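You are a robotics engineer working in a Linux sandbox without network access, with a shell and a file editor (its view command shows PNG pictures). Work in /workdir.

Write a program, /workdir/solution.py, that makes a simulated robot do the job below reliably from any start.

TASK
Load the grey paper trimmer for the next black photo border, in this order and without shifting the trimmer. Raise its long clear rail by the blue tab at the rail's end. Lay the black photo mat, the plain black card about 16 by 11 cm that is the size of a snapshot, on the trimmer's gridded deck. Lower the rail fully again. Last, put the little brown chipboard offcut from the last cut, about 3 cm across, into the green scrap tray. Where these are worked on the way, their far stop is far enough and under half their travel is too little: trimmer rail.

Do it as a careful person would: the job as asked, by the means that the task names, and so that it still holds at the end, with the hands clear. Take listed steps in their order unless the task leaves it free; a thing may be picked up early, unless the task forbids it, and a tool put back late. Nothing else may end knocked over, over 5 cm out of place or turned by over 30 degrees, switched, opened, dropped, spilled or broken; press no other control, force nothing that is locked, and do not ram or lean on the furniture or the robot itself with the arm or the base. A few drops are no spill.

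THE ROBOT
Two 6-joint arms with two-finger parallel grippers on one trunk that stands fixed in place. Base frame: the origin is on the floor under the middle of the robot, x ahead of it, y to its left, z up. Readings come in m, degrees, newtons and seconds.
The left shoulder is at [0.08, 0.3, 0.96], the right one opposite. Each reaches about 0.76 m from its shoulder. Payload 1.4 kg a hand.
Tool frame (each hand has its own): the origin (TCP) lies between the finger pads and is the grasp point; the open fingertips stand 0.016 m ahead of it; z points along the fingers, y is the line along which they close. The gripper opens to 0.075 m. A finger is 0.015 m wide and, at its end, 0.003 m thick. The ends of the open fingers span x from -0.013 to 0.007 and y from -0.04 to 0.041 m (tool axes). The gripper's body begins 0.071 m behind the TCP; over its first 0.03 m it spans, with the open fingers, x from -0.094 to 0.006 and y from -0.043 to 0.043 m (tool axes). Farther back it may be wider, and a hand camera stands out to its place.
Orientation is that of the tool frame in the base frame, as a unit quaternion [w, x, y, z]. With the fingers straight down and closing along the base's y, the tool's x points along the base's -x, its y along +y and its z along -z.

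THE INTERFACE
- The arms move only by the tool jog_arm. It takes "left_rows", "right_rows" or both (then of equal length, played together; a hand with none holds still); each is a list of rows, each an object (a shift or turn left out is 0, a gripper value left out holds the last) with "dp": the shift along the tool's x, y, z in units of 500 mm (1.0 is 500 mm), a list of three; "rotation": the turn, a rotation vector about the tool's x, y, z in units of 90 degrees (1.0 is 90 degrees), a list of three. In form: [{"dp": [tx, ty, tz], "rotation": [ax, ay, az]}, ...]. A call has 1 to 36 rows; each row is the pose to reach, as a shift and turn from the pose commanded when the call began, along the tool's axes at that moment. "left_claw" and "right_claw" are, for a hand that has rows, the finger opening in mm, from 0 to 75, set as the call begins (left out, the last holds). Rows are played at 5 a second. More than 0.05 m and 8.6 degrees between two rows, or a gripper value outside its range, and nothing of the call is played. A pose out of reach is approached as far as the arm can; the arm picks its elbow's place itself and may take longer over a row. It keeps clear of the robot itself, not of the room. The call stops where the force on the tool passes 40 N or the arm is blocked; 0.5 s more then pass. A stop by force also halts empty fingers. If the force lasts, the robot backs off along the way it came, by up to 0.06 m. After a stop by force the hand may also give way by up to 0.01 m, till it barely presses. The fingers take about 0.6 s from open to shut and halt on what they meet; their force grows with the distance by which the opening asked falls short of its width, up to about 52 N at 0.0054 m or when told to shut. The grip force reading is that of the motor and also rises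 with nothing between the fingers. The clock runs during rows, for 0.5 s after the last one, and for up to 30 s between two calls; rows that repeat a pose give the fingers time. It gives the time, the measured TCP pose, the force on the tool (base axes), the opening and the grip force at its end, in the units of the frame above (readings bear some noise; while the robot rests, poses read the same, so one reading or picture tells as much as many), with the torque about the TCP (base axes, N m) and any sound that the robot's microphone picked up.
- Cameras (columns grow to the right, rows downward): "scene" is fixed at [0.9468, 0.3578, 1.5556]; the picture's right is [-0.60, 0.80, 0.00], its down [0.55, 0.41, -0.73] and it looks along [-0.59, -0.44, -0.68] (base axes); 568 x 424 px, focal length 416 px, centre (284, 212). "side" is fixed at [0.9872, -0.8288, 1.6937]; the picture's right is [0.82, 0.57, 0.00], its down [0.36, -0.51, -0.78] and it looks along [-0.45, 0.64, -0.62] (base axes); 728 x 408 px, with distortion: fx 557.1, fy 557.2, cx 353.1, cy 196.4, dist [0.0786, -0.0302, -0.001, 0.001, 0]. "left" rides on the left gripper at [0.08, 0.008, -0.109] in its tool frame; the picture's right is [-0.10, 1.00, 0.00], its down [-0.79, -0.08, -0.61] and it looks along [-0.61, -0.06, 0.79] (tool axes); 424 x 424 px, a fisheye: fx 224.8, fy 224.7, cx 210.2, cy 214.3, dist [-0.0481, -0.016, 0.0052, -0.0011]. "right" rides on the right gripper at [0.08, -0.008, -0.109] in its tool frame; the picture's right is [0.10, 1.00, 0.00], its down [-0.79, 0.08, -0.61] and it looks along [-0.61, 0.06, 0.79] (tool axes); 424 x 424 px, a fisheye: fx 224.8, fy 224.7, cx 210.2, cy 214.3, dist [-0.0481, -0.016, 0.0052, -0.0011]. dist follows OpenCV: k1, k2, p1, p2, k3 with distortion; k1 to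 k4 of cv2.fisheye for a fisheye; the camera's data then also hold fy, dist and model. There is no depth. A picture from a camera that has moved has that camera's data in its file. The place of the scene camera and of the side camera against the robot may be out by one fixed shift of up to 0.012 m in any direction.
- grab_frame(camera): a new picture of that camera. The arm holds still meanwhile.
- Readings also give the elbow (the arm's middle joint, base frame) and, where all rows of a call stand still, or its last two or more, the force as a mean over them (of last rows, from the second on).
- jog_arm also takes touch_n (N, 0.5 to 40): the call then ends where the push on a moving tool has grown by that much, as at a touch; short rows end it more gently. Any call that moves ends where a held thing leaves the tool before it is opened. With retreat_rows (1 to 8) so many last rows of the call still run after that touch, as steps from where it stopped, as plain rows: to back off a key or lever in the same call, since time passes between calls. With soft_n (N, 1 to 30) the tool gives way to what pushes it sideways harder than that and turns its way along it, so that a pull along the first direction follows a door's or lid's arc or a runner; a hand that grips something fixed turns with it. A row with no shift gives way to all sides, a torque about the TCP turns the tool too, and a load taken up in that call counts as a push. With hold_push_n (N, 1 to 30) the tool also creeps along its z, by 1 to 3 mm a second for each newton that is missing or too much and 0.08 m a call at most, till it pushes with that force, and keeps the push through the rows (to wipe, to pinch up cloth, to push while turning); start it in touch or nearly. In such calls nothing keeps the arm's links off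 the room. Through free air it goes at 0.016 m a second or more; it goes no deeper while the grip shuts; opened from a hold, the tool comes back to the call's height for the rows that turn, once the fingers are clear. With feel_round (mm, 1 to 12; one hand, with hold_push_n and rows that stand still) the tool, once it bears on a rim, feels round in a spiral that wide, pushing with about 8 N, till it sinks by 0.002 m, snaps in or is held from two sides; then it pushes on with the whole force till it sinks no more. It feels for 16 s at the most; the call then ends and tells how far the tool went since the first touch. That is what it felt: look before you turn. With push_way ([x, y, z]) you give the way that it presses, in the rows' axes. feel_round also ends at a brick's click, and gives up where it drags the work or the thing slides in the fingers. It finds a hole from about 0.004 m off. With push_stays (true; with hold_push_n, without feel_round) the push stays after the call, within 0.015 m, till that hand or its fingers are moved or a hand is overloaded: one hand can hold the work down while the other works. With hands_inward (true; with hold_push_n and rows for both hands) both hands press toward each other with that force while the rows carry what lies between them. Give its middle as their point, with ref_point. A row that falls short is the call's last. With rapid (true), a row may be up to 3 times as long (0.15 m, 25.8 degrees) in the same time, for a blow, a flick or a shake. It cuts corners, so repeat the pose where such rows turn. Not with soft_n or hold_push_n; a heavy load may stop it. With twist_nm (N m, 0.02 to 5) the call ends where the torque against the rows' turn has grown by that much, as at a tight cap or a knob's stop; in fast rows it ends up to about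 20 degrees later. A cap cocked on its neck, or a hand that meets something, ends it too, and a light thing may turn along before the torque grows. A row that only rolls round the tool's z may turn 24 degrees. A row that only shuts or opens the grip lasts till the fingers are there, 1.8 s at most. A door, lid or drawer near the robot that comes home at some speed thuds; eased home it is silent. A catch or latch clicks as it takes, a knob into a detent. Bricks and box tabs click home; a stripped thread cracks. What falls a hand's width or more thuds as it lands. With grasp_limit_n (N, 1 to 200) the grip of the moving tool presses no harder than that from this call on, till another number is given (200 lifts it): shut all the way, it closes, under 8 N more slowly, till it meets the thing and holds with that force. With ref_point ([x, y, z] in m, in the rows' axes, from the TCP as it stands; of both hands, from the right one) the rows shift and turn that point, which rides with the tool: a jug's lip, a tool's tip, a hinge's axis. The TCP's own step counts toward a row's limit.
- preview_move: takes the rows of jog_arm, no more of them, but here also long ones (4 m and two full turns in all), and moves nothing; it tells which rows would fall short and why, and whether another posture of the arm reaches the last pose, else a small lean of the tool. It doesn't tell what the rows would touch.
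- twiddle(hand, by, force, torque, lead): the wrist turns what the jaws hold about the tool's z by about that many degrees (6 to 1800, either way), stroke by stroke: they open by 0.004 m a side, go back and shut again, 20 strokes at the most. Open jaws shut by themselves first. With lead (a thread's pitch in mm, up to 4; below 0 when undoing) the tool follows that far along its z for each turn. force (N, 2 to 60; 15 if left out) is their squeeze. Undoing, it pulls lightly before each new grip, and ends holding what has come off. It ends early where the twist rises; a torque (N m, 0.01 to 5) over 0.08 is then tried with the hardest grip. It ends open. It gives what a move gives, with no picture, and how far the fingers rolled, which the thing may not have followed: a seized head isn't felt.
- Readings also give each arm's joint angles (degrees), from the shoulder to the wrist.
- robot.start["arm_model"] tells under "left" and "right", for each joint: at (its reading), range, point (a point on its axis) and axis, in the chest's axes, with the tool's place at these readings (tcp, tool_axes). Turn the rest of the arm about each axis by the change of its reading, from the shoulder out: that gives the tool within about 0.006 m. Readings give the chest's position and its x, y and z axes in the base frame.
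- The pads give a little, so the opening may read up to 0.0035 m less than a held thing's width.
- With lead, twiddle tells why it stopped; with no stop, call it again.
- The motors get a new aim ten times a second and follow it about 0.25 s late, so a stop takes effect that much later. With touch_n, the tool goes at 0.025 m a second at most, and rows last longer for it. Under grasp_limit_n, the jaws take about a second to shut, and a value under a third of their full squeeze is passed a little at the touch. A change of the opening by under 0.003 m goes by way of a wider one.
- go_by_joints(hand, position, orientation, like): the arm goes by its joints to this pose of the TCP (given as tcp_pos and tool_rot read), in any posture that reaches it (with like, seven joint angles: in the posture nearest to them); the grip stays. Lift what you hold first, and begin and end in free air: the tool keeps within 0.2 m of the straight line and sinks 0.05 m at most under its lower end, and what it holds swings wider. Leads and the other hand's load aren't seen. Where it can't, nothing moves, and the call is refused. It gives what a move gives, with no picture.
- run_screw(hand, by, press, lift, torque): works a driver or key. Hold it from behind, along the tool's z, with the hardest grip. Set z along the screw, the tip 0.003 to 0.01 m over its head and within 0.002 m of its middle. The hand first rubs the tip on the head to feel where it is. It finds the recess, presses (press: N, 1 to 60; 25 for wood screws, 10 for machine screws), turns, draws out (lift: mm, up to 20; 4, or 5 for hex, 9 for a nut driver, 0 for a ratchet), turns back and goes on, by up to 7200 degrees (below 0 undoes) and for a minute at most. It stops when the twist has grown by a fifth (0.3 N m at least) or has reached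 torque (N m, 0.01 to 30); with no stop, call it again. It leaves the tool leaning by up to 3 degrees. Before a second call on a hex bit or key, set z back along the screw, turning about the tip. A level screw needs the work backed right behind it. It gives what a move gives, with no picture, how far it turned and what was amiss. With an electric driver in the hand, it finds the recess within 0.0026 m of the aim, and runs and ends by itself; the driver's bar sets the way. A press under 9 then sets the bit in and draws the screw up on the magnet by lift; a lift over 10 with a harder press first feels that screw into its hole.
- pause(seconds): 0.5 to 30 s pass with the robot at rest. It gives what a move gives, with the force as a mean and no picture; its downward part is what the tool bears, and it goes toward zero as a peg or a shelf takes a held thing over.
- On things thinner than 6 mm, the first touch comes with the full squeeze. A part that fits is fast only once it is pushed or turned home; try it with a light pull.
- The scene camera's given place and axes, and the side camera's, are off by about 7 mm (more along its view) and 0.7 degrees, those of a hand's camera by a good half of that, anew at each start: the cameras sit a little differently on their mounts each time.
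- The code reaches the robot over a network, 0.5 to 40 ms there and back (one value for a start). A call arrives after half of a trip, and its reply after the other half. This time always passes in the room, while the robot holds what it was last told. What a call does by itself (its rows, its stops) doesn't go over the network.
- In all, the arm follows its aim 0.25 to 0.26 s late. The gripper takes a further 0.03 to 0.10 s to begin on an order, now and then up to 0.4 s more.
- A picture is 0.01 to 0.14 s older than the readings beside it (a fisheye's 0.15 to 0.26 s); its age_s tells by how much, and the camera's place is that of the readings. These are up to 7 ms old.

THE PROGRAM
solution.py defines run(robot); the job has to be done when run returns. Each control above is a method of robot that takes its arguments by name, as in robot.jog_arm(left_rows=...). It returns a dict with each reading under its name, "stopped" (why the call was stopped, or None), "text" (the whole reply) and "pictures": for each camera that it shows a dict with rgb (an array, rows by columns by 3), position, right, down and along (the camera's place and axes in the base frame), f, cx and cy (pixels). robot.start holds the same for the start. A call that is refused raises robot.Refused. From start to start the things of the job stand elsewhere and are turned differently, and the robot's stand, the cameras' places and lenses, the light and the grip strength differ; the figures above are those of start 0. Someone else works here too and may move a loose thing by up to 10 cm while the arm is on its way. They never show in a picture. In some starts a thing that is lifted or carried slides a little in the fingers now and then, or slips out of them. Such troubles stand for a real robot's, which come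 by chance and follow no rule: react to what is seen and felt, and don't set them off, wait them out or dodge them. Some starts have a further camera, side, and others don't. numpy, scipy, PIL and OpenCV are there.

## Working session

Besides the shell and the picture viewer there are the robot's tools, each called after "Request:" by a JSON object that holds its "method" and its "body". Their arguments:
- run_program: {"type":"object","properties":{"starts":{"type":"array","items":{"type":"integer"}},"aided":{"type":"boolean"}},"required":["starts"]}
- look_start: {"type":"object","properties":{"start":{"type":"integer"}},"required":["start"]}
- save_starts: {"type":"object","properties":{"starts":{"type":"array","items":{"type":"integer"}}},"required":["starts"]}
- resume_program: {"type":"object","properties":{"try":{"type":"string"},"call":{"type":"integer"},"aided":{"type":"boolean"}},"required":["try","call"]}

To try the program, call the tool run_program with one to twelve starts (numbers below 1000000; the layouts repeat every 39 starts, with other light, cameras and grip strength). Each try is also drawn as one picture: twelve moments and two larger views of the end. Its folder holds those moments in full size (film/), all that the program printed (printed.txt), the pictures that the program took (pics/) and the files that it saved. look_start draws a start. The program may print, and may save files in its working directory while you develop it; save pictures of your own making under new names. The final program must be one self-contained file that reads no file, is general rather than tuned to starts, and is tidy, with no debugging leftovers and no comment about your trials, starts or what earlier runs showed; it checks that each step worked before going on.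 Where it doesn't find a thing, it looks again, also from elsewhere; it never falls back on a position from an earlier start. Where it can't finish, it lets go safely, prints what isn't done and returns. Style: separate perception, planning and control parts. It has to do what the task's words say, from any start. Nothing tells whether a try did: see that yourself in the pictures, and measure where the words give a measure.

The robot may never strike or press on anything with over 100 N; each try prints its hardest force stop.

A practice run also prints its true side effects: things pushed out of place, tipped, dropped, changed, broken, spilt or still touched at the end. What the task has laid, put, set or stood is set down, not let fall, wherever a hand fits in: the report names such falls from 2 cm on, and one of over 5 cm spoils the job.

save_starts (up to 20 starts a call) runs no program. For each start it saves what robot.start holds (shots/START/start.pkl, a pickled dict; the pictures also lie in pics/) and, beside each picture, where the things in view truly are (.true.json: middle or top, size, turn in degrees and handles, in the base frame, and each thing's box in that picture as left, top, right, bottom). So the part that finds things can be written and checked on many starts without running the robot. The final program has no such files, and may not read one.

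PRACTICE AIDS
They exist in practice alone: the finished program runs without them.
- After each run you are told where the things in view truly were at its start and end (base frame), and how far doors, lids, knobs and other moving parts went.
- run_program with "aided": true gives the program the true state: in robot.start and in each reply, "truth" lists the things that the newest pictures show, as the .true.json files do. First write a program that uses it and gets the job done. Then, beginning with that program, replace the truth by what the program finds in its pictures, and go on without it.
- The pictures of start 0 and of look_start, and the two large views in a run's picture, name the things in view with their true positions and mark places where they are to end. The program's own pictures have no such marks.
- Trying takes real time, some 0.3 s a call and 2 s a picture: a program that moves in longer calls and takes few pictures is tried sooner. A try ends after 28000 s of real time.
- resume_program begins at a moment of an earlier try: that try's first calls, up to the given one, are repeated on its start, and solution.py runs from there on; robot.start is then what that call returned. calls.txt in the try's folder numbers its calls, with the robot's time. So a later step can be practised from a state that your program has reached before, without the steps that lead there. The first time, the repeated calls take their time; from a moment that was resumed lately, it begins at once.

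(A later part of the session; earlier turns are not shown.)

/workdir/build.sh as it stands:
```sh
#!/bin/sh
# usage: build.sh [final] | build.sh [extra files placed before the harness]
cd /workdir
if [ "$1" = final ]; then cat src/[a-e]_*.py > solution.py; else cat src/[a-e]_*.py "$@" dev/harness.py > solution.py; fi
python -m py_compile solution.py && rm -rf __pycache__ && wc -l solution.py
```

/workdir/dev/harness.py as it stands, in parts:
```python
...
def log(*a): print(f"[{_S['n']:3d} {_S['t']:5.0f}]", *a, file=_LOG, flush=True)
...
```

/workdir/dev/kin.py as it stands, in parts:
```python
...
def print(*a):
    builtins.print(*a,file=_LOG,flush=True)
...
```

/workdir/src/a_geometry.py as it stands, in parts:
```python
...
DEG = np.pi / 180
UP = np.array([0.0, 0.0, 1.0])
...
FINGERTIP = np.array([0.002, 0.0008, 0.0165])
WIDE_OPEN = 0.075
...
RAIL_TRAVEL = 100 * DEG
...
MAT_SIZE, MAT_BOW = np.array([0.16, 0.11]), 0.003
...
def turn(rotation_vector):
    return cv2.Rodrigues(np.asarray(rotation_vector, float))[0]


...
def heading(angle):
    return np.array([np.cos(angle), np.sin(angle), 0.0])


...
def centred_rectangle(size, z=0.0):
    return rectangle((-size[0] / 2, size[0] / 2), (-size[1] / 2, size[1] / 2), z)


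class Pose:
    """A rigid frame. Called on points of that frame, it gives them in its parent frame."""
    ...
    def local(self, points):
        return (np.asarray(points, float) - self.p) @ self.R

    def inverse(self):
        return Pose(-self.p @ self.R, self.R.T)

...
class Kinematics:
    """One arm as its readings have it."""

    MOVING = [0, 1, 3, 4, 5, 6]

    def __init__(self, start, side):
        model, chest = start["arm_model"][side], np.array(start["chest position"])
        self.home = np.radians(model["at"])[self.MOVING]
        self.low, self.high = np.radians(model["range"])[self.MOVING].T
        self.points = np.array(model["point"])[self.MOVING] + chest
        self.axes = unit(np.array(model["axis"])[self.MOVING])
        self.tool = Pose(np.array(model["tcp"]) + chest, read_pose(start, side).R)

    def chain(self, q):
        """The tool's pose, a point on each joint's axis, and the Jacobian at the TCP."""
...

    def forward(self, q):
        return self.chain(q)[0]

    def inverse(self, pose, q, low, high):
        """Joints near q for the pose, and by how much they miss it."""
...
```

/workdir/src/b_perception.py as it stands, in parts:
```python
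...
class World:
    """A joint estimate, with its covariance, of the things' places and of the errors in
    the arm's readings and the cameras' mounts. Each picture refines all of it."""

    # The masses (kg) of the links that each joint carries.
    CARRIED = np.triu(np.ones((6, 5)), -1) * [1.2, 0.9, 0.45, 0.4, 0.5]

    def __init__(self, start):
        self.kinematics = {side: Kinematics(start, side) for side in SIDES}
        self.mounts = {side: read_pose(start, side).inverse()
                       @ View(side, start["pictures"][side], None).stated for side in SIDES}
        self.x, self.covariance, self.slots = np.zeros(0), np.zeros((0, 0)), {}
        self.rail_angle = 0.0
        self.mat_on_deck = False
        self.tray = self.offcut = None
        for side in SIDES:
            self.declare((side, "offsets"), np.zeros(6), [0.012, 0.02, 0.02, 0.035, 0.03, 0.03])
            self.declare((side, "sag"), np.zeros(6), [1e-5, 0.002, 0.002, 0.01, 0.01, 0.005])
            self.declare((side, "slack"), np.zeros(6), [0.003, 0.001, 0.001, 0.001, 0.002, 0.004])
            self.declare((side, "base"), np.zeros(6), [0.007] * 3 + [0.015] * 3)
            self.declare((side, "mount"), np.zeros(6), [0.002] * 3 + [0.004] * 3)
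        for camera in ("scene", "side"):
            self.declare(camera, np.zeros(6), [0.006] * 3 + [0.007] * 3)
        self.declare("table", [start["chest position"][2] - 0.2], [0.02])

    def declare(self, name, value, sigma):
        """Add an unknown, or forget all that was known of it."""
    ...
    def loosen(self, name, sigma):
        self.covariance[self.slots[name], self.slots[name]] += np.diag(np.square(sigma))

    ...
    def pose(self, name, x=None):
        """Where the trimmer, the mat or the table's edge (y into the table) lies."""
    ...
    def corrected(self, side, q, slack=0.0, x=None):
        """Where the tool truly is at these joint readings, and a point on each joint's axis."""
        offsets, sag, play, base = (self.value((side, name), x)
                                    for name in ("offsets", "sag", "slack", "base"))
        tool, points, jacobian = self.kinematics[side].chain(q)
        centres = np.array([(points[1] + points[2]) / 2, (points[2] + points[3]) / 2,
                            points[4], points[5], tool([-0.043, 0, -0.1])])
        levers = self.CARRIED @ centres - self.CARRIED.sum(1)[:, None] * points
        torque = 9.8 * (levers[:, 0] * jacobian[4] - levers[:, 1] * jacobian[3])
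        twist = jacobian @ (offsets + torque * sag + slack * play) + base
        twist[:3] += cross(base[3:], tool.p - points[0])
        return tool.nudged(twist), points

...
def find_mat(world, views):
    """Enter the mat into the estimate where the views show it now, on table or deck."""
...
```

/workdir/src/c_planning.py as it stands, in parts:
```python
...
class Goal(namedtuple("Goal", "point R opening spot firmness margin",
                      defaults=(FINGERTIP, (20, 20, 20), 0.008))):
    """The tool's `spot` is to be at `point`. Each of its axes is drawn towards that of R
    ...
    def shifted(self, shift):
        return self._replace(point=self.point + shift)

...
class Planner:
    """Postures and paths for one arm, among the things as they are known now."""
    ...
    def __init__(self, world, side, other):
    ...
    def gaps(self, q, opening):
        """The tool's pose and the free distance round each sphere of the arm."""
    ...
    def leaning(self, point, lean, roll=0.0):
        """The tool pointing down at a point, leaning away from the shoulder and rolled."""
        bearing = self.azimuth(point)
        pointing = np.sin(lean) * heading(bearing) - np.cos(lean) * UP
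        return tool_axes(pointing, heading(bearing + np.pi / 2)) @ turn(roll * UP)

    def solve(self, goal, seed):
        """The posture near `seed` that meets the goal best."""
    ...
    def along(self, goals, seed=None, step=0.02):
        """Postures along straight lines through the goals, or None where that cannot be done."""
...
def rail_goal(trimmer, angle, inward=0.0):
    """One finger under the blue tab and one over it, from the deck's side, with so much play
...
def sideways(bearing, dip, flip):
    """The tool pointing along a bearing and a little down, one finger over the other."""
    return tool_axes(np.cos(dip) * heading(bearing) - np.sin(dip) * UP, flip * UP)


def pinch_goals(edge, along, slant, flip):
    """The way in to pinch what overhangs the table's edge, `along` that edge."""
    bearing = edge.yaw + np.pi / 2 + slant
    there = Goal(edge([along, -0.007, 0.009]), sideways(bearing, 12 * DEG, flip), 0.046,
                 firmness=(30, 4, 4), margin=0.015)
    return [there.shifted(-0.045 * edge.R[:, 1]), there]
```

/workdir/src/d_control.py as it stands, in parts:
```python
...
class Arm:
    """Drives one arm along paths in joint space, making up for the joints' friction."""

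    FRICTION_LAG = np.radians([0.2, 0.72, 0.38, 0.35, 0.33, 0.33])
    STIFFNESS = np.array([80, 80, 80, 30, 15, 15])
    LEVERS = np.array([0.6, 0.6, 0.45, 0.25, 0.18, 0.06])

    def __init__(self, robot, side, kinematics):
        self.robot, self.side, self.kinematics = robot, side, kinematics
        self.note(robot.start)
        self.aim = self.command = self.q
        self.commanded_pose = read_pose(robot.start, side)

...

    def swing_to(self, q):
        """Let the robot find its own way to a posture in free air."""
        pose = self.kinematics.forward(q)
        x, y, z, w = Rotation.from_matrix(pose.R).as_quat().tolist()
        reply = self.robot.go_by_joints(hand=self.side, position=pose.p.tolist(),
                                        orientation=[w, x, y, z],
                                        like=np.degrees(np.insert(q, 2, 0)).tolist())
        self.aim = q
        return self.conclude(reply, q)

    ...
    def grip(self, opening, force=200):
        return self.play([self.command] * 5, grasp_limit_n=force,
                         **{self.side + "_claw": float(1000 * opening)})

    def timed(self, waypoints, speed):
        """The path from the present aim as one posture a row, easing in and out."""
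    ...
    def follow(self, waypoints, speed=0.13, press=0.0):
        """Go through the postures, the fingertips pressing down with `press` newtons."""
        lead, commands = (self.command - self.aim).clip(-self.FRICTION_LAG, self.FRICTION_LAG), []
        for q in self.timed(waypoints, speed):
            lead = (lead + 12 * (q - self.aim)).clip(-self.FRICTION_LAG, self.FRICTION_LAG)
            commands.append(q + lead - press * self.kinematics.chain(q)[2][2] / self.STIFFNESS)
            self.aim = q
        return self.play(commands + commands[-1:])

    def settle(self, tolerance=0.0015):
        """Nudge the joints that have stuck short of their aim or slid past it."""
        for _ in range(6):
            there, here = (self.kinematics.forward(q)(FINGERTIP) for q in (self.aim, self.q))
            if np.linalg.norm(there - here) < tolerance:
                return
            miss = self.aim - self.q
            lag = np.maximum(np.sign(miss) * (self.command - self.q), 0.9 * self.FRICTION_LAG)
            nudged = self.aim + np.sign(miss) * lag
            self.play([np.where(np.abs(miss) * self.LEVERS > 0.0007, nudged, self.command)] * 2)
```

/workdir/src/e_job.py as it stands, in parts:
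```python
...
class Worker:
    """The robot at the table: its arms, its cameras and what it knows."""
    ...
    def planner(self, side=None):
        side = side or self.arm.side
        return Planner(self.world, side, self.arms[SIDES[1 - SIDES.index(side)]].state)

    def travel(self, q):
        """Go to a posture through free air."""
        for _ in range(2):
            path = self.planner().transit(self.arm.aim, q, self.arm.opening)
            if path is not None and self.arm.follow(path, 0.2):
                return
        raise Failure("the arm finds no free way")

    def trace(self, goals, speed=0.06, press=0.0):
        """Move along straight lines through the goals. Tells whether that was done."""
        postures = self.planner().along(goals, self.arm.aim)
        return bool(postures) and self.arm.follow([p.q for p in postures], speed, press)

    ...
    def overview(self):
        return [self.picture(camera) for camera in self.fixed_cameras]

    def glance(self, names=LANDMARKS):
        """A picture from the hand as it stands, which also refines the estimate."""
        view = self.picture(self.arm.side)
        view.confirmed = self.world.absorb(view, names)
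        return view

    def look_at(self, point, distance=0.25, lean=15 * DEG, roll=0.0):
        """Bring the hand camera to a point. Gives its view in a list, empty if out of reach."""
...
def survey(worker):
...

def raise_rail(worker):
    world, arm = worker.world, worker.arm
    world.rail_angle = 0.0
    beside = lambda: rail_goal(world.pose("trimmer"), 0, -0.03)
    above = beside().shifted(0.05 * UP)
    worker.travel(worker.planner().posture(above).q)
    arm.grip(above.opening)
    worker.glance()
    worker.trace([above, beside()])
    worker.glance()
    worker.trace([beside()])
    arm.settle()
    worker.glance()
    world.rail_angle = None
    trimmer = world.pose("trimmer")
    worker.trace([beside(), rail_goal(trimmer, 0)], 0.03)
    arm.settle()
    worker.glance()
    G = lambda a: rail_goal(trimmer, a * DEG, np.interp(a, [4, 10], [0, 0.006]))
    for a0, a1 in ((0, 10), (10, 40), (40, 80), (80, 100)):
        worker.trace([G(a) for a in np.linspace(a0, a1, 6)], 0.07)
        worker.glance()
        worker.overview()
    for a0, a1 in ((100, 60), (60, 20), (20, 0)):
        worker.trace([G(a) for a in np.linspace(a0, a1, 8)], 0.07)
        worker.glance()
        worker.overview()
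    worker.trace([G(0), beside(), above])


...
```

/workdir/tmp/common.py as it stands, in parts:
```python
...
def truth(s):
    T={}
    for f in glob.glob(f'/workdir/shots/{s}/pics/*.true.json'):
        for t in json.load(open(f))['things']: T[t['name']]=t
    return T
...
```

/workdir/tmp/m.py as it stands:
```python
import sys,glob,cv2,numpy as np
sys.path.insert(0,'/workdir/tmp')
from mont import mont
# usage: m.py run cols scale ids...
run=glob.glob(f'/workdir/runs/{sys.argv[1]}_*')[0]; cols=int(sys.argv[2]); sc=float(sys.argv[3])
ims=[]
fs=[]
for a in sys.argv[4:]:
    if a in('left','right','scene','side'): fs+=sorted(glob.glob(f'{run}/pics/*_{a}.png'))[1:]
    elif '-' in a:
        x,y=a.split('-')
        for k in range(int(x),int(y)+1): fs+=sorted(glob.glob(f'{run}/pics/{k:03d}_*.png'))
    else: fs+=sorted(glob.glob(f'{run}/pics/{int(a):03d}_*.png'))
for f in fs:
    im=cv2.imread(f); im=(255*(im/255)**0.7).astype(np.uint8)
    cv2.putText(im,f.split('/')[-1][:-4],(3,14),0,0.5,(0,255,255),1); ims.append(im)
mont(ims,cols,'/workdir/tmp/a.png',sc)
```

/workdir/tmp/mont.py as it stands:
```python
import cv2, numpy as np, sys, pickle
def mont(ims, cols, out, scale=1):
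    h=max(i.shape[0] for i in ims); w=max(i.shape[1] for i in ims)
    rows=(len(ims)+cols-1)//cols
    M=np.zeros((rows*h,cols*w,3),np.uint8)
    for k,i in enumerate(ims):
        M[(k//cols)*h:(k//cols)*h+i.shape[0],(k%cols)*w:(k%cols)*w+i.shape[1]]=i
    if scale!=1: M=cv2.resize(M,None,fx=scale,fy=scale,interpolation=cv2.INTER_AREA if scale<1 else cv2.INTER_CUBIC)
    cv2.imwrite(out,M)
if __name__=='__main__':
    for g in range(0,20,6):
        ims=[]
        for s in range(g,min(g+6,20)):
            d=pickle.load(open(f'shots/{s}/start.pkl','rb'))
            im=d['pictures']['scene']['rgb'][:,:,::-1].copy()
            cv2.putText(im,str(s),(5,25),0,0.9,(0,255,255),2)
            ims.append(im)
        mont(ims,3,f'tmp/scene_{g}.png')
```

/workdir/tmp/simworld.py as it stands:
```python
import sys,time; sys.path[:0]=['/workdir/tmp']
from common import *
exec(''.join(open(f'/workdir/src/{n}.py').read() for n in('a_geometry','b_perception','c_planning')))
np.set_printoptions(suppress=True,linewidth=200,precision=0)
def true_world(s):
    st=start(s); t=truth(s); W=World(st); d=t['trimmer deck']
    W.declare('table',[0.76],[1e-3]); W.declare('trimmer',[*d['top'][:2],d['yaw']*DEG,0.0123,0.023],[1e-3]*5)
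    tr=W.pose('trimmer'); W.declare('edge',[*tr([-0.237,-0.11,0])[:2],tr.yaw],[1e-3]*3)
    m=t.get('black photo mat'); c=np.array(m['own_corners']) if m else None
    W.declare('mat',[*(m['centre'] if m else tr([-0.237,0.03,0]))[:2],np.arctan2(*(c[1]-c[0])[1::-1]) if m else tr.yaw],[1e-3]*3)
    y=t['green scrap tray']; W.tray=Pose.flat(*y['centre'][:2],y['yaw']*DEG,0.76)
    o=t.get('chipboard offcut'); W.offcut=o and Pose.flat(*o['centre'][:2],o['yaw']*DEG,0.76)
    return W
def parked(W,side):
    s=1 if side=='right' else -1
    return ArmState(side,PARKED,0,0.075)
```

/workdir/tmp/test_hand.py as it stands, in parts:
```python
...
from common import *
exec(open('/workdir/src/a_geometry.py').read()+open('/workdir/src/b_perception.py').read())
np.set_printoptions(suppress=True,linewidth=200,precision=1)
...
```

```bash
cd /workdir && python - <<'E'
p='src/c_planning.py'; s=open(p).read()
a=s.index('def pinch_goals(')
s=s[:a]+'''def plan_slide(planner, route):
    """Goals for shut fingertips that slide the mat through the poses of a route, or None."""
    plans = []
    for offset, roll in itertools.product((0, 0.03, -0.03, 0.055, -0.055), (0, 1, -1)):
        if plans and abs(offset) > min(plans, key=lambda plan: plan[0])[0]:
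            break
        points = [mat([offset, 0, 0]) for mat in route]
        first = Goal(points[0], planner.leaning(points[0], 0, roll), 0, firmness=(1, 1, 3), margin=0.015)
        posture = planner.posture(first)
        R = planner.gaps(posture.q, 0)[0].R
        goals = [first._replace(point=point, R=mat.R @ route[0].R.T @ R, firmness=(10, 10, 10))
                 for point, mat in zip(points, route)]
        path = planner.along([goals[0].shifted(0.04 * UP), *goals], posture.q, 0.05)
        if path:
            plans.append((abs(offset) + 0.004 * (posture.cost + path[-1].cost), posture.q, goals))
    return min(plans, key=lambda plan: plan[0])[1:] if plans else None


def overhang(edge, mat, along):
    """How far the mat stands out over the table's edge at a place along that edge."""
    depths = np.arange(0, 0.12, 0.0005)
    points = mat.local(edge([[along, -depth, 0] for depth in depths]))
    return depths[(np.abs(points[:, :2]) < MAT_SIZE / 2).all(1)].max(initial=0)


Pinch = namedtuple("Pinch", "cost q way_in lift")


def plan_pinch(planner, edge, mat):
    """How to get one finger under the overhanging mat and tilt the mat up until it lies
    nearly along the fingers, so that they can shut without creasing it. Or None."""
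    def cost(choice):
        incline, slant, offset, _ = choice
        return incline + 0.5 * abs(slant) + 500 * abs(offset)

    middle = edge.local(mat.p)[0]
    pivot = edge([0, edge.local(mat(centred_rectangle(MAT_SIZE)))[:, 1].max(), 0])
    choices = itertools.product((12, 24, 36, 44, 52), (0, -20, 20), (0, 0.033, -0.033), (1, -1))
    for choice in sorted(choices, key=cost):
        (incline, slant), (offset, flip) = np.radians(choice[:2]), choice[2:]
        free = overhang(edge, mat, middle + offset)
        if free < 0.026:
            continue
        R = turn(-incline * edge.R[:, 0]) @ sideways(edge.yaw + np.pi / 2 + slant, 0, flip)
        opening = (0.022 * np.sin(incline) + 0.022) / np.cos(incline)
        under = Goal(edge([middle + offset, -free, -0.007]), R, opening,
                     FINGERTIP - [0, flip * opening / 2, 0.022], (30, 30, 30), 0.012)
        posture = planner.posture(under)
        if not posture.feasible or posture.cost > 8:
            continue
        outside = under.shifted(-0.036 * edge.R[:, 1] - opening * np.sin(incline) * edge.R[:, 1])
        outside = outside._replace(firmness=(8, 4, 4))
        way_in = [outside.shifted(0.07 * UP), outside, under]
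        tilt = turn(-max(incline - 20 * DEG, 0) * edge.R[:, 0])
        lift = under._replace(point=pivot + tilt @ (under.point + 0.007 * UP - pivot))
        if path := planner.along(way_in[::-1], posture.q, 0.03):
            return Pinch(cost(choice), path[-1].q, way_in, [under, lift])
    return None


def plan_carry(planner, q, held):
    """Goals that carry the mat, whose pose in the tool frame is `held`, low over the table
    and lay it on the middle of the deck, and the goals of the way out. Or None."""
    world, tool = planner.world, planner.gaps(q, 0)[0]
    trimmer, flip = world.pose("trimmer"), np.sign(tool.R[2, 1])
    skew = (Pose(np.zeros(3), sideways(0, 0, flip)) @ held).yaw
    bearing = np.arctan2(tool.R[1, 2], tool.R[0, 2])
    far_edge = np.r_[held.p[:2], held(centred_rectangle(MAT_SIZE))[:, 2].max()]
    options = []
    for quarter in range(4):
        swing = (trimmer.yaw + quarter * np.pi / 2 - skew - bearing + np.pi) % (2 * np.pi) - np.pi
        flat = sideways(bearing + swing, 0, flip)
        options.append((abs(swing) + 2 * (quarter % 2 == 0), bearing + swing,
                        Pose(trimmer.p - flat @ held.p, flat)))
    for _, final, laid in sorted(options, key=lambda option: option[0]):
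        now = Goal(tool(far_edge), tool.R, 0, far_edge, (15, 3, 3), 0.012)
        raised = now.shifted((trimmer.p[2] + 0.018 - now.point[2]) * UP)
        over = raised._replace(point=laid(far_edge) + 0.018 * UP, R=sideways(final, 14 * DEG, flip))
        down = Goal(laid(FINGERTIP) + 0.014 * UP, sideways(final, 25 * DEG, flip), 0.018,
                    firmness=(30, 8, 8), margin=0.003)
        path = planner.along([now, raised, over, down], q, 0.04)
        if path and path[-1].cost < 8:
            back = down.shifted(-0.035 * heading(final))
            return [now, raised, over, down], [down, back, back.shifted(0.05 * UP)]
    return None
'''
open(p,'w').write(s)

p='src/a_geometry.py'; s=open(p).read()
s=s.replace('''    MOVING = [0, 1, 3, 4, 5, 6]
''','''    MOVING = [0, 1, 3, 4, 5, 6]
    CARRIED_MASSES = np.triu(np.ones((6, 5)), -1) * [1.2, 0.9, 0.45, 0.4, 0.5]
''').replace('''    def forward(self, q):''','''    def weight_torques(self, tool, points, jacobian):
        centres = np.array([(points[1] + points[2]) / 2, (points[2] + points[3]) / 2,
                            points[4], points[5], tool([-0.043, 0, -0.1])])
        levers = self.CARRIED_MASSES @ centres - self.CARRIED_MASSES.sum(1)[:, None] * points
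        return 9.8 * (levers[:, 0] * jacobian[4] - levers[:, 1] * jacobian[3])

    def forward(self, q):''')
open(p,'w').write(s)
p='src/b_perception.py'; s=open(p).read()
a=s.index('        centres = np.array([(points[1]'); b=s.index('        twist = jacobian @ (offsets')
s=s[:a]+'        torque = self.kinematics[side].weight_torques(tool, points, jacobian)\n'+s[b:]
a=s.index('    # The masses (kg)'); b=s.index('    def __init__(self, start):')
s=s[:a]+s[b:]
open(p,'w').write(s)

p='src/d_control.py'; s=open(p).read()
s=s.replace('''    FRICTION_LAG = np.radians([0.2, 0.72, 0.38, 0.35, 0.33, 0.33])
    STIFFNESS = np.array([80, 80, 80, 30, 15, 15])''','''    STIFFNESS = np.array([80, 80, 80, 10, 10, 10])
    FRICTION = np.array([0.28, 0.35, 0.25, 0.03, 0.045, 0.05])''')
s=s.replace('''    def swing_to(''','''    def friction_lag(self, q):
        """How far each joint trails its command while it moves."""
        load = np.abs(self.kinematics.weight_torques(*self.kinematics.chain(q)))
        return (self.FRICTION + 0.065 * load) / self.STIFFNESS

    def swing_to(''')
s=s.replace('''        lead, commands = (self.command - self.aim).clip(-self.FRICTION_LAG, self.FRICTION_LAG), []
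        for q in self.timed(waypoints, speed):
            lead = (lead + 12 * (q - self.aim)).clip(-self.FRICTION_LAG, self.FRICTION_LAG)
''','''        lead, commands = self.command - self.aim, []
        for q in self.timed(waypoints, speed):
            lag = self.friction_lag(q)
            lead = (lead.clip(-lag, lag) + 12 * (q - self.aim)).clip(-lag, lag)
''').replace('0.9 * self.FRICTION_LAG','0.9 * self.friction_lag(self.q)')
open(p,'w').write(s)

p='src/e_job.py'; s=open(p).read()
a=s.index('def raise_rail(')
s=s[:a]+'''def swing_rail(worker, start, end):
    """Take the rail by its tab from one angle to another."""
    trimmer = worker.world.pose("trimmer")
    angles = np.linspace(start, end, int(abs(end - start) / (3 * DEG)) + 2)
    return worker.trace([rail_goal(trimmer, angle, np.interp(angle, [0.07, 0.2], [0, 0.003]))
                         for angle in angles], 0.07)


def raise_rail(worker):
    world, arm = worker.world, worker.arm
    world.rail_angle = 0.0
    under = -1.2 * DEG
    beside = lambda: rail_goal(world.pose("trimmer"), under, -0.03)
    above = beside().shifted(0.05 * UP)
    worker.travel(worker.planner().posture(above).q)
    arm.grip(above.opening)
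    worker.glance()
    worker.trace([above, beside()])
    arm.settle(0.003)
    worker.glance()
    world.rail_angle = None
    trimmer = world.pose("trimmer")
    worker.trace([beside(), rail_goal(trimmer, under)], 0.03)
    arm.settle()
    worker.glance()
    swing_rail(worker, under, RAIL_TRAVEL)
    worker.glance()
    top = rail_goal(trimmer, RAIL_TRAVEL)
    back = rail_goal(trimmer, RAIL_TRAVEL - 1.5 * DEG)
    worker.trace([top, back, back.shifted(-0.06 * trimmer.R[:, 0])])
    worker.glance()
    world.rail_angle = RAIL_TRAVEL
    world.loosen("trimmer", [0.003, 0.003, 0.015, 0, 0.003])


def lower_rail(worker):
    world, arm = worker.world, worker.arm
    trimmer = world.pose("trimmer")
    under = -1.2 * DEG
    back = rail_goal(trimmer, RAIL_TRAVEL - 1.5 * DEG)
    away = back.shifted(-0.06 * trimmer.R[:, 0])
    worker.travel(worker.planner().posture(away).q)
    arm.grip(away.opening)
    worker.glance()
    world.rail_angle = None
    worker.trace([away, back])
    worker.glance()
    swing_rail(worker, RAIL_TRAVEL - 1.5 * DEG, under)
    world.loosen("trimmer", [0.003, 0.003, 0.015, 0, 0.003])
    beside = rail_goal(trimmer, under, -0.03)
    worker.trace([rail_goal(trimmer, under), beside, beside.shifted(0.05 * UP)])
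    world.rail_angle = 0
    worker.glance()


def locate_mat(worker):
    world = worker.world
    world.loosen("mat", [0.01, 0.01, 0.1])
    views = worker.look_at(world.pose("mat").p, 0.24, 5 * DEG)
    find_mat(world, views)
    return world.pose("mat")


def slide_mat(worker, route):
    q, goals = plan_slide(worker.planner(), route)
    above = goals[0].shifted(0.04 * UP)
    worker.travel(worker.planner().solve(above, q).q)
    worker.glance()
    worker.arm.grip(0, 10)
    worker.trace([above, goals[0]], 0.04)
    worker.trace(goals[:1], press=2.5)
    worker.glance(["trimmer"])
    worker.trace(goals, 0.04, press=2.5)
    worker.glance(["trimmer"])
    worker.trace([goals[-1], goals[-1].shifted(0.04 * UP)], 0.15)
    worker.world.declare("mat", [*route[-1].p[:2], route[-1].yaw], [0.01, 0.01, 0.1])
    worker.arm.grip(WIDE_OPEN)


def lay_mat(worker):
    world, arm = worker.world, worker.arm
    mat = locate_mat(worker)
    edge, trimmer = world.pose("edge"), world.pose("trimmer")
    target = edge @ Pose([edge.local(trimmer.p)[0] - 0.21, MAT_SIZE[1] / 2 - 0.033, 0])
    if target.R[:, 0] @ mat.R[:, 0] < 0:
        target = target @ Pose.flat(0, 0, np.pi)
    slide_mat(worker, [mat, target])
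    mat = locate_mat(worker)
    pinch = plan_pinch(worker.planner(), world.pose("edge"), mat)
    arm.grip(pinch.lift[0].opening)
    worker.travel(pinch.q)
    worker.glance()
    worker.trace(pinch.way_in[:2])
    worker.glance()
    worker.trace(pinch.way_in[1:], 0.04)
    arm.settle(0.002)
    worker.glance(["trimmer"])
    worker.trace(pinch.lift, 0.04)
    worker.glance(["trimmer"])
    arm.grip(0, 30)
    worker.glance(["trimmer"]); worker.overview()
    under = pinch.lift[0]
    flat = sideways(np.arctan2(under.R[1, 2], under.R[0, 2]), 0, np.sign(under.R[2, 1]))
    held = Pose(under.point + 0.007 * UP - flat @ (under.spot * [1, 0, 1]), flat).inverse() @ mat
    carry, way_out = plan_carry(worker.planner(), arm.aim, held)
    for i in range(3):
        worker.trace(carry[i:i + 2])
        worker.glance(["edge"]); worker.overview()
    arm.grip(way_out[0].opening)
    worker.glance(["edge"])
    worker.trace(way_out)
    worker.glance(["edge"])
    arm.grip(WIDE_OPEN)
    world.declare("mat", [*trimmer.p[:2], 0], [0.01, 0.01, 0.1])
    locate_mat(worker)


def run(robot):
    worker = Worker(robot)
    survey(worker)
    raise_rail(worker)
    lay_mat(worker)
    lower_rail(worker)
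'''
open(p,'w').write(s)
E
./build.sh
cat > tmp/t_mat.py <<'E'
from simworld import *
seen=set()
for s in range(39):
    key=tuple(truth(s)['trimmer deck']['top'])
    if key in seen: continue
    seen.add(key); t0=time.time()
    W=true_world(s); W.rail_angle=RAIL_TRAVEL; e=W.pose('edge'); P=Planner(W,'left',parked(W,'right')); mat=W.pose('mat'); tr=W.pose('trimmer')
    target = e @ Pose([e.local(tr.p)[0] - 0.21, MAT_SIZE[1] / 2 - 0.033, 0])
    sl=plan_slide(P,[mat,target]); t1=time.time(); pi=plan_pinch(P,e,target); t2=time.time()
    if pi:
        under=pi.lift[0]; q=P.along(pi.way_in+pi.lift,pi.q)
        flat = sideways(np.arctan2(under.R[1, 2], under.R[0, 2]), 0, np.sign(under.R[2, 1]))
        held = Pose(under.point + 0.007 * UP - flat @ (under.spot * [1, 0, 1]), flat).inverse() @ target
        c=plan_carry(P,q[-1].q,held)
    print(s,key,sl and (np.degrees(sl[0]),mat.local(sl[1][0].point)[0].round(3)),pi and (pi.cost,np.array([-np.degrees(np.arcsin(W.corrected('left',p.q)[0].R[2,2])) for p in q])),pi and c and round(np.degrees(np.arctan2(*c[1][0].R[1::-1,2]))),np.diff([t0,t1,t2,time.time()]))
E
cd tmp; python t_mat.py
```

```text
1318 solution.py
0 (0.563, -0.097, 0.771) (array([25., 48., 83., 48., 90., 52.]), np.float64(0.0)) (36.0, array([47., 46., 53., 57., 59., 50., 46., 41., 38., 38., 38., 38.])) -45 [1. 2. 1.]
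1 (0.528, 0.009, 0.771) (array([ 18.,  38., 103.,  39.,  90.,   0.]), np.float64(0.0)) (52.0, array([52., 52., 52., 58., 67., 59., 59., 58., 56., 53., 53., 52., 52., 52., 52.])) -45 [1. 3. 1.]
2 (0.528, -0.061, 0.771) (array([ 23.,  39., 100.,  40.,  90.,  52.]), np.float64(0.0)) (52.0, array([53., 52., 52., 58., 67., 59., 59., 58., 56., 53., 53., 52., 52., 52., 52.])) -45 [1. 4. 1.]
6 (0.467, 0.38, 0.771) (array([-42.,  13., 144.,  24.,  90.,  48.]), np.float64(0.0)) (28.5, array([22., 20., 18., 17., 15., 13., 12., 12., 12., 12.])) None [1. 1. 2.]
8 (0.599, 0.009, 0.771) (array([ 20.,  47.,  86.,  47.,  90., -52.]), np.float64(0.0)) (12.0, array([22., 25., 27., 25., 25., 17., 15., 14., 14., 14.])) -45 [1. 0. 1.]
10 (0.563, 0.045, 0.771) (array([ 16.,  39., 101.,  40.,  90., -52.]), np.float64(0.0)) (28.5, array([24., 28., 32., 33., 33., 22., 17., 13., 13., 14.])) -45 [1. 1. 1.]
11 (0.563, -0.026, 0.771) (array([21., 46., 88., 46., 90.,  0.]), np.float64(0.0)) (36.0, array([38., 39., 46., 52., 55., 46., 43., 39., 36., 36., 36., 36.])) -45 [1. 1. 2.]
15 (0.417, 0.43, 0.771) (array([-52.,  19., 136.,  29.,  90.,  -1.]), np.float64(0.0)) (38.5, array([22., 19., 18., 14., 12., 11., 11., 11., 11., 11.])) -70 [1. 1. 3.]
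21 (0.467, 0.43, 0.771) (array([-52.,  18., 136.,  26.,  90.,  49.]), np.float64(0.0)) (22.0, array([22., 20., 17., 15., 14., 12., 11., 11., 11., 11.])) None [1. 0. 3.]
```

Request:
{"method": "run_program", "body": {"starts": [13,2], "aided": true}}

```text
start 13: the program ran to its end; ended at 157 s after 86 calls; force stops 0; side effects: none; picture: runs/008_start13/film.png
truly, at the start (base frame, m): trimmer rail middle [0.631, -0.037, 0.774], turned to -0.0 degrees (shut 0.0, open 100.0); black photo mat middle [0.453, 0.198, 0.762], its own corners [[0.358, 0.219, 0.76], [0.467, 0.102, 0.76], [0.547, 0.177, 0.76], [0.438, 0.294, 0.76]], 100% lying open; trimmer deck top [0.599, 0.009, 0.771], turned -45.0 degrees; chipboard offcut middle [0.65, 0.259, 0.761], turned 72.0 degrees; green scrap tray middle [0.601, 0.356, 0.775], turned 138.0 degrees; beach snapshot middle [0.318, 0.361, 0.762], its own corners [[0.227, 0.372, 0.76], [0.342, 0.272, 0.76], [0.409, 0.349, 0.76], [0.294, 0.449, 0.761]], 100% lying open; hills snapshot middle [0.463, 0.463, 0.762], its own corners [[0.375, 0.485, 0.76], [0.476, 0.373, 0.76], [0.552, 0.441, 0.76], [0.45, 0.554, 0.76]], 100% lying open; swing-out ruler middle [0.532, 0.098, 0.768], turned to 0.0 degrees (shut 0.0, open 90.0); rubber brayer middle [0.424, 0.601, 0.772], turned -42.0 degrees; journal card middle [0.548, 0.598, 0.761], its own corners [[0.486, 0.585, 0.76], [0.542, 0.534, 0.76], [0.61, 0.61, 0.76], [0.554, 0.661, 0.76]], 100% lying open; paper trimmer middle [0.598, 0.015, 0.77], turned -45.0 degrees; fern card middle [0.756, 0.331, 0.763], its own corners [[0.706, 0.291, 0.76], [0.779, 0.272, 0.763], [0.805, 0.37, 0.762], [0.732, 0.39, 0.76]], 100% lying open; rubber roller middle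 [0.474, 0.658, 0.776], turned to -0.1 degrees (shut 0.0, open 360.0); narrow black mat middle [0.633, 0.583, 0.761], its own corners [[0.551, 0.516, 0.76], [0.572, 0.497, 0.76], [0.715, 0.65, 0.76], [0.694, 0.67, 0.76]], 100% lying open; width stop middle [0.725, 0.117, 0.779], slid to 0.0 (shut 0.0, open 0.09); black feather die-cut middle [0.828, 0.334, 0.763], turned -25.0 degrees
truly, at the end (base frame, m): trimmer rail middle [0.657, -0.037, 0.774], turned to 0.1 degrees (shut 0.0, open 100.0); black photo mat middle [0.604, 0.016, 0.772], its own corners [[0.608, 0.112, 0.773], [0.512, -0.015, 0.77], [0.599, -0.081, 0.77], [0.696, 0.046, 0.774]], 100% lying open; trimmer deck top [0.621, 0.007, 0.772], turned -40.0 degrees; chipboard offcut middle [0.65, 0.259, 0.761], turned 72.0 degrees; green scrap tray middle [0.601, 0.356, 0.775], turned 138.0 degrees; paper trimmer middle [0.62, 0.013, 0.77], turned -40.0 degrees; swing-out ruler middle [0.547, 0.089, 0.768], turned to 0.0 degrees (shut 0.0, open 90.0); width stop middle [0.738, 0.124, 0.779], slid to 0.0 (shut 0.0, open 0.09)
truly, parts that move: trimmer rail turns from 0 (shut) to 100 (open) degrees: -0 at the start, -0 to 100 on the way, 0.1 at the end; swing-out ruler turns from 0 (shut) to 90 (open) degrees: 0 at the start, 0 to 0 on the way, 0 at the end; rubber roller turns from 0 (shut) to 360 (open) degrees: -0.1 at the start, -0.1 to -0.1 on the way, -0.1 at the end; width stop slides from 0 (shut) to 90 (open) mm: 0 at the start, 0 to 0 on the way, 0 at the end

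start 2: the program ran to its end; ended at 163 s after 89 calls; force stops 0; side effects: none; picture: runs/008_start2/film.png
truly, at the start (base frame, m): trimmer rail middle [0.56, -0.108, 0.774], turned to -0.0 degrees (shut 0.0, open 100.0); black photo mat middle [0.382, 0.127, 0.762], its own corners [[0.287, 0.148, 0.76], [0.396, 0.031, 0.76], [0.477, 0.106, 0.76], [0.368, 0.223, 0.76]], 100% lying open; trimmer deck top [0.528, -0.061, 0.771], turned -45.0 degrees; chipboard offcut middle [0.464, 0.249, 0.761], turned 11.0 degrees; green scrap tray middle [0.552, 0.361, 0.775], turned -128.0 degrees; hills snapshot middle [0.392, 0.392, 0.762], its own corners [[0.304, 0.415, 0.76], [0.405, 0.302, 0.76], [0.481, 0.37, 0.76], [0.38, 0.483, 0.76]], 100% lying open; beach snapshot middle [0.247, 0.29, 0.762], its own corners [[0.157, 0.301, 0.76], [0.271, 0.202, 0.76], [0.338, 0.279, 0.76], [0.224, 0.378, 0.761]], 100% lying open; rubber brayer middle [0.353, 0.531, 0.772], turned -42.0 degrees; journal card middle [0.477, 0.527, 0.761], its own corners [[0.415, 0.515, 0.76], [0.471, 0.464, 0.76], [0.54, 0.539, 0.76], [0.483, 0.59, 0.76]], 100% lying open; paper trimmer middle [0.528, -0.055, 0.77], turned -45.0 degrees; narrow black mat middle [0.562, 0.513, 0.761], its own corners [[0.48, 0.446, 0.76], [0.501, 0.426, 0.76], [0.644, 0.579, 0.76], [0.623, 0.599, 0.76]], 100% lying open; swing-out ruler middle [0.461, 0.027, 0.768], turned to 0.0 degrees (shut 0.0, open 90.0); rubber roller middle [0.403, 0.587, 0.776], turned to -0.1 degrees (shut 0.0, open 360.0); fern card middle [0.685, 0.26, 0.763], its own corners [[0.635, 0.221, 0.76], [0.708, 0.201, 0.763], [0.735, 0.3, 0.762], [0.662, 0.319, 0.76]], 100% lying open; width stop middle [0.654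, 0.046, 0.779], slid to 0.0 (shut 0.0, open 0.09); black feather die-cut middle [0.758, 0.263, 0.763], turned -25.0 degrees
truly, at the end (base frame, m): trimmer rail middle [0.687, 0.013, 0.97], turned to 85.4 degrees (shut 0.0, open 100.0); black photo mat middle [0.342, 0.06, 0.762], its own corners [[0.246, 0.074, 0.76], [0.363, -0.034, 0.76], [0.438, 0.047, 0.76], [0.32, 0.155, 0.76]], 100% lying open; trimmer deck top [0.535, -0.052, 0.771], turned -47.0 degrees; chipboard offcut middle [0.464, 0.249, 0.761], turned 11.0 degrees; green scrap tray middle [0.552, 0.361, 0.775], turned -128.0 degrees; paper trimmer middle [0.535, -0.047, 0.77], turned -47.0 degrees; swing-out ruler middle [0.471, 0.038, 0.768], turned to 0.0 degrees (shut 0.0, open 90.0); width stop middle [0.665, 0.05, 0.779], slid to 0.0 (shut 0.0, open 0.09)
truly, parts that move: trimmer rail turns from 0 (shut) to 100 (open) degrees: -0 at the start, -0 to 100 on the way, 85.4 at the end; swing-out ruler turns from 0 (shut) to 90 (open) degrees: 0 at the start, 0 to 0 on the way, 0 at the end; rubber roller turns from 0 (shut) to 360 (open) degrees: -0.1 at the start, -0.1 to -0.1 on the way, -0.1 at the end; width stop slides from 0 (shut) to 90 (open) mm: 0 at the start, 0 to 0 on the way, 0 at the end
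```

```bash
cd /workdir && cat > tmp/lg.sh <<'E'
#!/bin/sh
# lg.sh RUNDIR from to
awk -v a=$2 -v b=$3 '{n=substr($0,2,3)+0; if ((n>=a && n<=b) || $0 !~ /^\[/) print}' /workdir/runs/$1/log.txt | sed -e 's/  */ /g' -e "s/'//g" -e 's/\[ /[/g' | cut -c1-${4:-150}
E
chmod +x tmp/lg.sh; tmp/lg.sh 008_start13 24 90 | grep -v absorb; python tmp/m.py 008_start13 6 0.6 left 2>/dev/null || (sed -i "s/{sys.argv\[1\]}_\*/{sys.argv[1]}*/" tmp/m.py; python tmp/m.py 008_start13 6 0.6 left)
```

```text
[25 50] raise_rail>swing_rail>trace l tip [64.9 76.2 369.8] miss [11.9 -168.1 -17.3] F [-13.0, 2.5, -5.4] w 28.6 0.1 
[26 54] raise_rail>swing_rail>trace l tip [55.3 251.4 387.1] miss [0.4 -0.2 2.4] F [10.1, -0.9, 1.4] w 28.6 0.9 
[27 54] TRUE trimmer rail {now: 100.0}
[28 57] raise_rail>trace l tip [3.2 235.2 383.2] miss [0.1 -0.4 -1.1] F [9.5, 0.0, 0.3] w 28.6 0.2 
[30 62] lay_mat>locate_mat>look_at>travel l tip [-261.1 17.1 89.6] miss [0.1 -1.1 -1.5] F [5.6, -0.9, -0.2] w 28.6 0.0 
[31 62] find_mat => True 0.4s
[31 62] plan_slide => ([0.3 0.8 1.6 0.7 1.6 -0.9], (Goal(point=array([0.4, 0.2, 0.8]), R=arr, Goal(point=array([0.4, 0.1, 0.8]), R=arr)) 0.3s
[32 67] lay_mat>slide_mat>travel l tip [-236.1 33. 39. ] miss [1.5 1. -1.2] F [-4.3, 1.4, 0.3] w 28.6 0.1 
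[34 70] lay_mat>slide_mat>grip l tip [-233.7 32.5 38.5] miss [3.5 0.9 -1.6] F [0.8, 0.3, 0.7] w 0.0 12.5 
[35 72] lay_mat>slide_mat>trace l tip [-237.2 30.4 0.4] miss [0. -1.1 0.3] F [1.2, -0.4, 1.8] w 0.0 12.0 
[36 74] lay_mat>slide_mat>trace l tip [-237. 29.4 -0.2] miss [0. -1.9 -0.3] F [-0.3, 1.3, 5.3] w 0.0 11.8 
[37 74] TRUE black photo mat {centre: [0.452, 0.198, 0.761], top_z: 0.762, yaw: -47, cz: [0, 0, 1, 0]}
[38 78] lay_mat>slide_mat>trace l tip [-211.2 -84. 0.6] miss [-1.3 2.9 0.5] F [-1.8, 2.8, 4.3] w 0.0 11.9 
[39 78] TRUE black photo mat {centre: [0.391, 0.1, 0.76], top_z: 0.762, yaw: -45, cz: [-1, -2, 0, 0]}
[40 80] lay_mat>slide_mat>trace l tip [-211.4 -84.6 38.8] miss [-0.8 2.3 -0.8] F [-0.5, -0.5, -1.8] w 0.0 12.3 
[41 82] lay_mat>slide_mat>grip l tip [-210.5 -85.1 40.1] miss [-0. 2. 0.6] F [2.8, -0.2, -1.4] w 75.1 0.0 
[42 85] lay_mat>locate_mat>look_at>travel l tip [-238.4 -94. 88.7] miss [-2.1 -0.4 -2.5] F [2.4, -2.4, -0.9] w 75.1 0.2 
[43 85] TRUE black photo mat {centre: [0.389, 0.099, 0.762], top_z: 0.764, yaw: -45, cz: [-1, -1, 0, 0]}
[43 85] find_mat => True 0.4s
[43 85] plan_pinch => (12.000, [1.1 1.1 1.2 1.5 2.6 0.7], (Goal(point=array([0.3, 0. , 0.8]), R=arr, Goal(point=array([0.3, 0. , 0.8]), R=arr, Goal(po
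[44 87] lay_mat>grip l tip [-238.6 -93.5 88.9] miss [-2.2 0. -2.4] F [1.8, -2.2, -0.7] w 26.9 0.0 
[45 91] lay_mat>travel l tip [-211.8 -152.4 66.1] miss [-0.4 1. -0.5] F [-1.5, 5.5, 1.0] w 26.9 0.1 
[47 94] lay_mat>trace l tip [-211.9 -155.6 -7. ] miss [0.2 -0.6 -0.7] F [-1.8, 4.9, 2.0] w 26.9 0.0 
[49 97] lay_mat>trace l tip [-215.9 -113.8 -1.8] miss [-4.6 1.3 -2.9] F [-1.8, 2.3, 0.4] w 26.9 0.1 
[50 98] lay_mat>settle l tip [-212.2 -114.3 0. ] miss [-0.7 0.5 -0.8] F [-1.2, 0.1, -1.6] w 26.9 0.1 
[52 100] lay_mat>trace l tip [-214. -114.1 7.6] miss [-2.5 0.9 -0.1] F [-0.6, 0.8, -1.5] w 26.9 0.1 
[54 102] lay_mat>grip l tip [-213.1 -114.1 8.8] miss [-1.7 0.9 1.2] F [-0.6, -0.3, 0.4] w 1.7 29.4 
[55 102] TRUE black photo mat {centre: [0.39, 0.1, 0.764], top_z: 0.772, yaw: -45, cz: [9, 8, 0, 0]}
[57 102] plan_carry => ((Goal(point=array([0.4, 0.1, 0.7]), R=arr, Goal(point=array([0.4, 0.1, 0.8]), R=arr, Goal(point=array([0.6, -0. , 0.8]), R=, G
[58 105] lay_mat>trace l tip [-214.3 -113.4 51.7] miss [-2.6 1. -1.5] F [0.5, -3.7, -3.0] w 1.7 29.7 
[59 105] TRUE black photo mat {centre: [0.388, 0.099, 0.799], top_z: 0.815, yaw: -45, cz: [53, 51, 19, 21]}
[62 114] lay_mat>trace l tip [-65.2 -24.8 50.7] miss [-35.5 -23.8 -2.6] F [-2.5, 0.6, 3.2] w 1.7 29.1 
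[63 116] lay_mat>trace l tip [-29.6 -2.8 50.7] miss [-0.3 -1.1 -1.7] F [-2.8, 0.8, 3.0] w 1.7 29.9 
[64 116] TRUE black photo mat {centre: [0.595, 0.009, 0.8], top_z: 0.817, yaw: -133, cz: [55, 53, 21, 23]}
[67 118] lay_mat>trace l tip [-33.6 0.6 25.6] miss [-0.3 -1. -1.2] F [-0.2, 1.5, -2.7] w 1.7 29.6 
[68 118] TRUE black photo mat {centre: [0.595, 0.012, 0.78], top_z: 0.796, yaw: -133, cz: [33, 31, 10, 14]}
[71 120] lay_mat>grip l tip [-33.5 1. 25.8] miss [-0.3 -0.7 -1.1] F [-0.9, 0.3, -2.2] w 17.7 0.0 
[72 120] TRUE black photo mat {centre: [0.595, 0.011, 0.78], top_z: 0.788, yaw: -134, cz: [23, 22, 10, 14]}
[73 123] lay_mat>trace l tip [-67.8 -1.5 73.4] miss [-0.2 0. -3.2] F [2.5, -1.5, -2.6] w 17.7 0.0 
[74 123] TRUE trimmer rail {now: 99.9}
[74 123] TRUE black photo mat {centre: [0.583, 0.019, 0.773], top_z: 0.776, yaw: -136, cz: [13, 9, 9, 13]}
[75 125] lay_mat>grip l tip [-67.8 -1.5 73.8] miss [-0.3 0.1 -2.7] F [3.1, -0.9, -2.7] w 74.8 0.1 
[76 131] lay_mat>locate_mat>look_at>travel l tip [-49. -13.8 78.3] miss [-2.7 -0.6 -4.2] F [-9.2, 5.7, -0.7] w 74.8 0.0 
[77 131] find_mat => True 0.7s
[78 137] lower_rail>travel l tip [-0.3 233.9 396.8] miss [-2.9 -2.4 11.6] F [3.8, 0.0, 1.0] w 74.8 0.1 
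[79 138] lower_rail>grip l tip [0.9 234. 392.3] miss [-1.9 -1.6 7.2] F [0.1, 0.9, 0.0] w 28.2 0.2 
[80 138] TRUE trimmer rail {now: 99.7}
[80 138] TRUE black photo mat {centre: [0.599, 0.026, 0.774], top_z: 0.776, yaw: -129, cz: [13, 10, 10, 14]}
[80 138] TRUE trimmer deck {top: [0.616, 0.017, 0.771], yaw: -43.0}
[81 141] lower_rail>trace l tip [54.1 246.7 384. ] miss [-1.4 4.4 -3.6] F [-2.7, 0.9, 1.0] w 28.2 0.3 
[82 141] TRUE trimmer rail {now: 100.0}
[82 141] TRUE black photo mat {centre: [0.6, 0.026, 0.774], top_z: 0.776, yaw: -130, cz: [14, 10, 10, 14]}
[82 141] TRUE trimmer deck {top: [0.616, 0.017, 0.772], yaw: -43.0}
[83 150] lower_rail>swing_rail>trace l tip [63.1 -136. 192. ] miss [-4.7 48.9 183. ] F [-0.7, 1.4, -1.0] w 28.2 0.0 
[84 154] lower_rail>swing_rail>trace l tip [66.7 -182.2 11. ] miss [0.5 0.9 0.7] F [-1.1, 4.1, 2.6] w 28.2 0.1 
[85 157] lower_rail>trace l tip [64.3 -209.9 52.8] miss [-1.5 3.2 -5.4] F [2.6, -3.6, -2.4] w 28.2 0.1 
[86 157] TRUE trimmer rail {now: 0.1}
[86 157] TRUE black photo mat {centre: [0.604, 0.016, 0.772], top_z: 0.774, yaw: -127, cz: [13, 10, 10, 14]}
[86 157] TRUE trimmer deck {top: [0.621, 0.007, 0.772], yaw: -40.0}
[86 157] END cpu 21
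```

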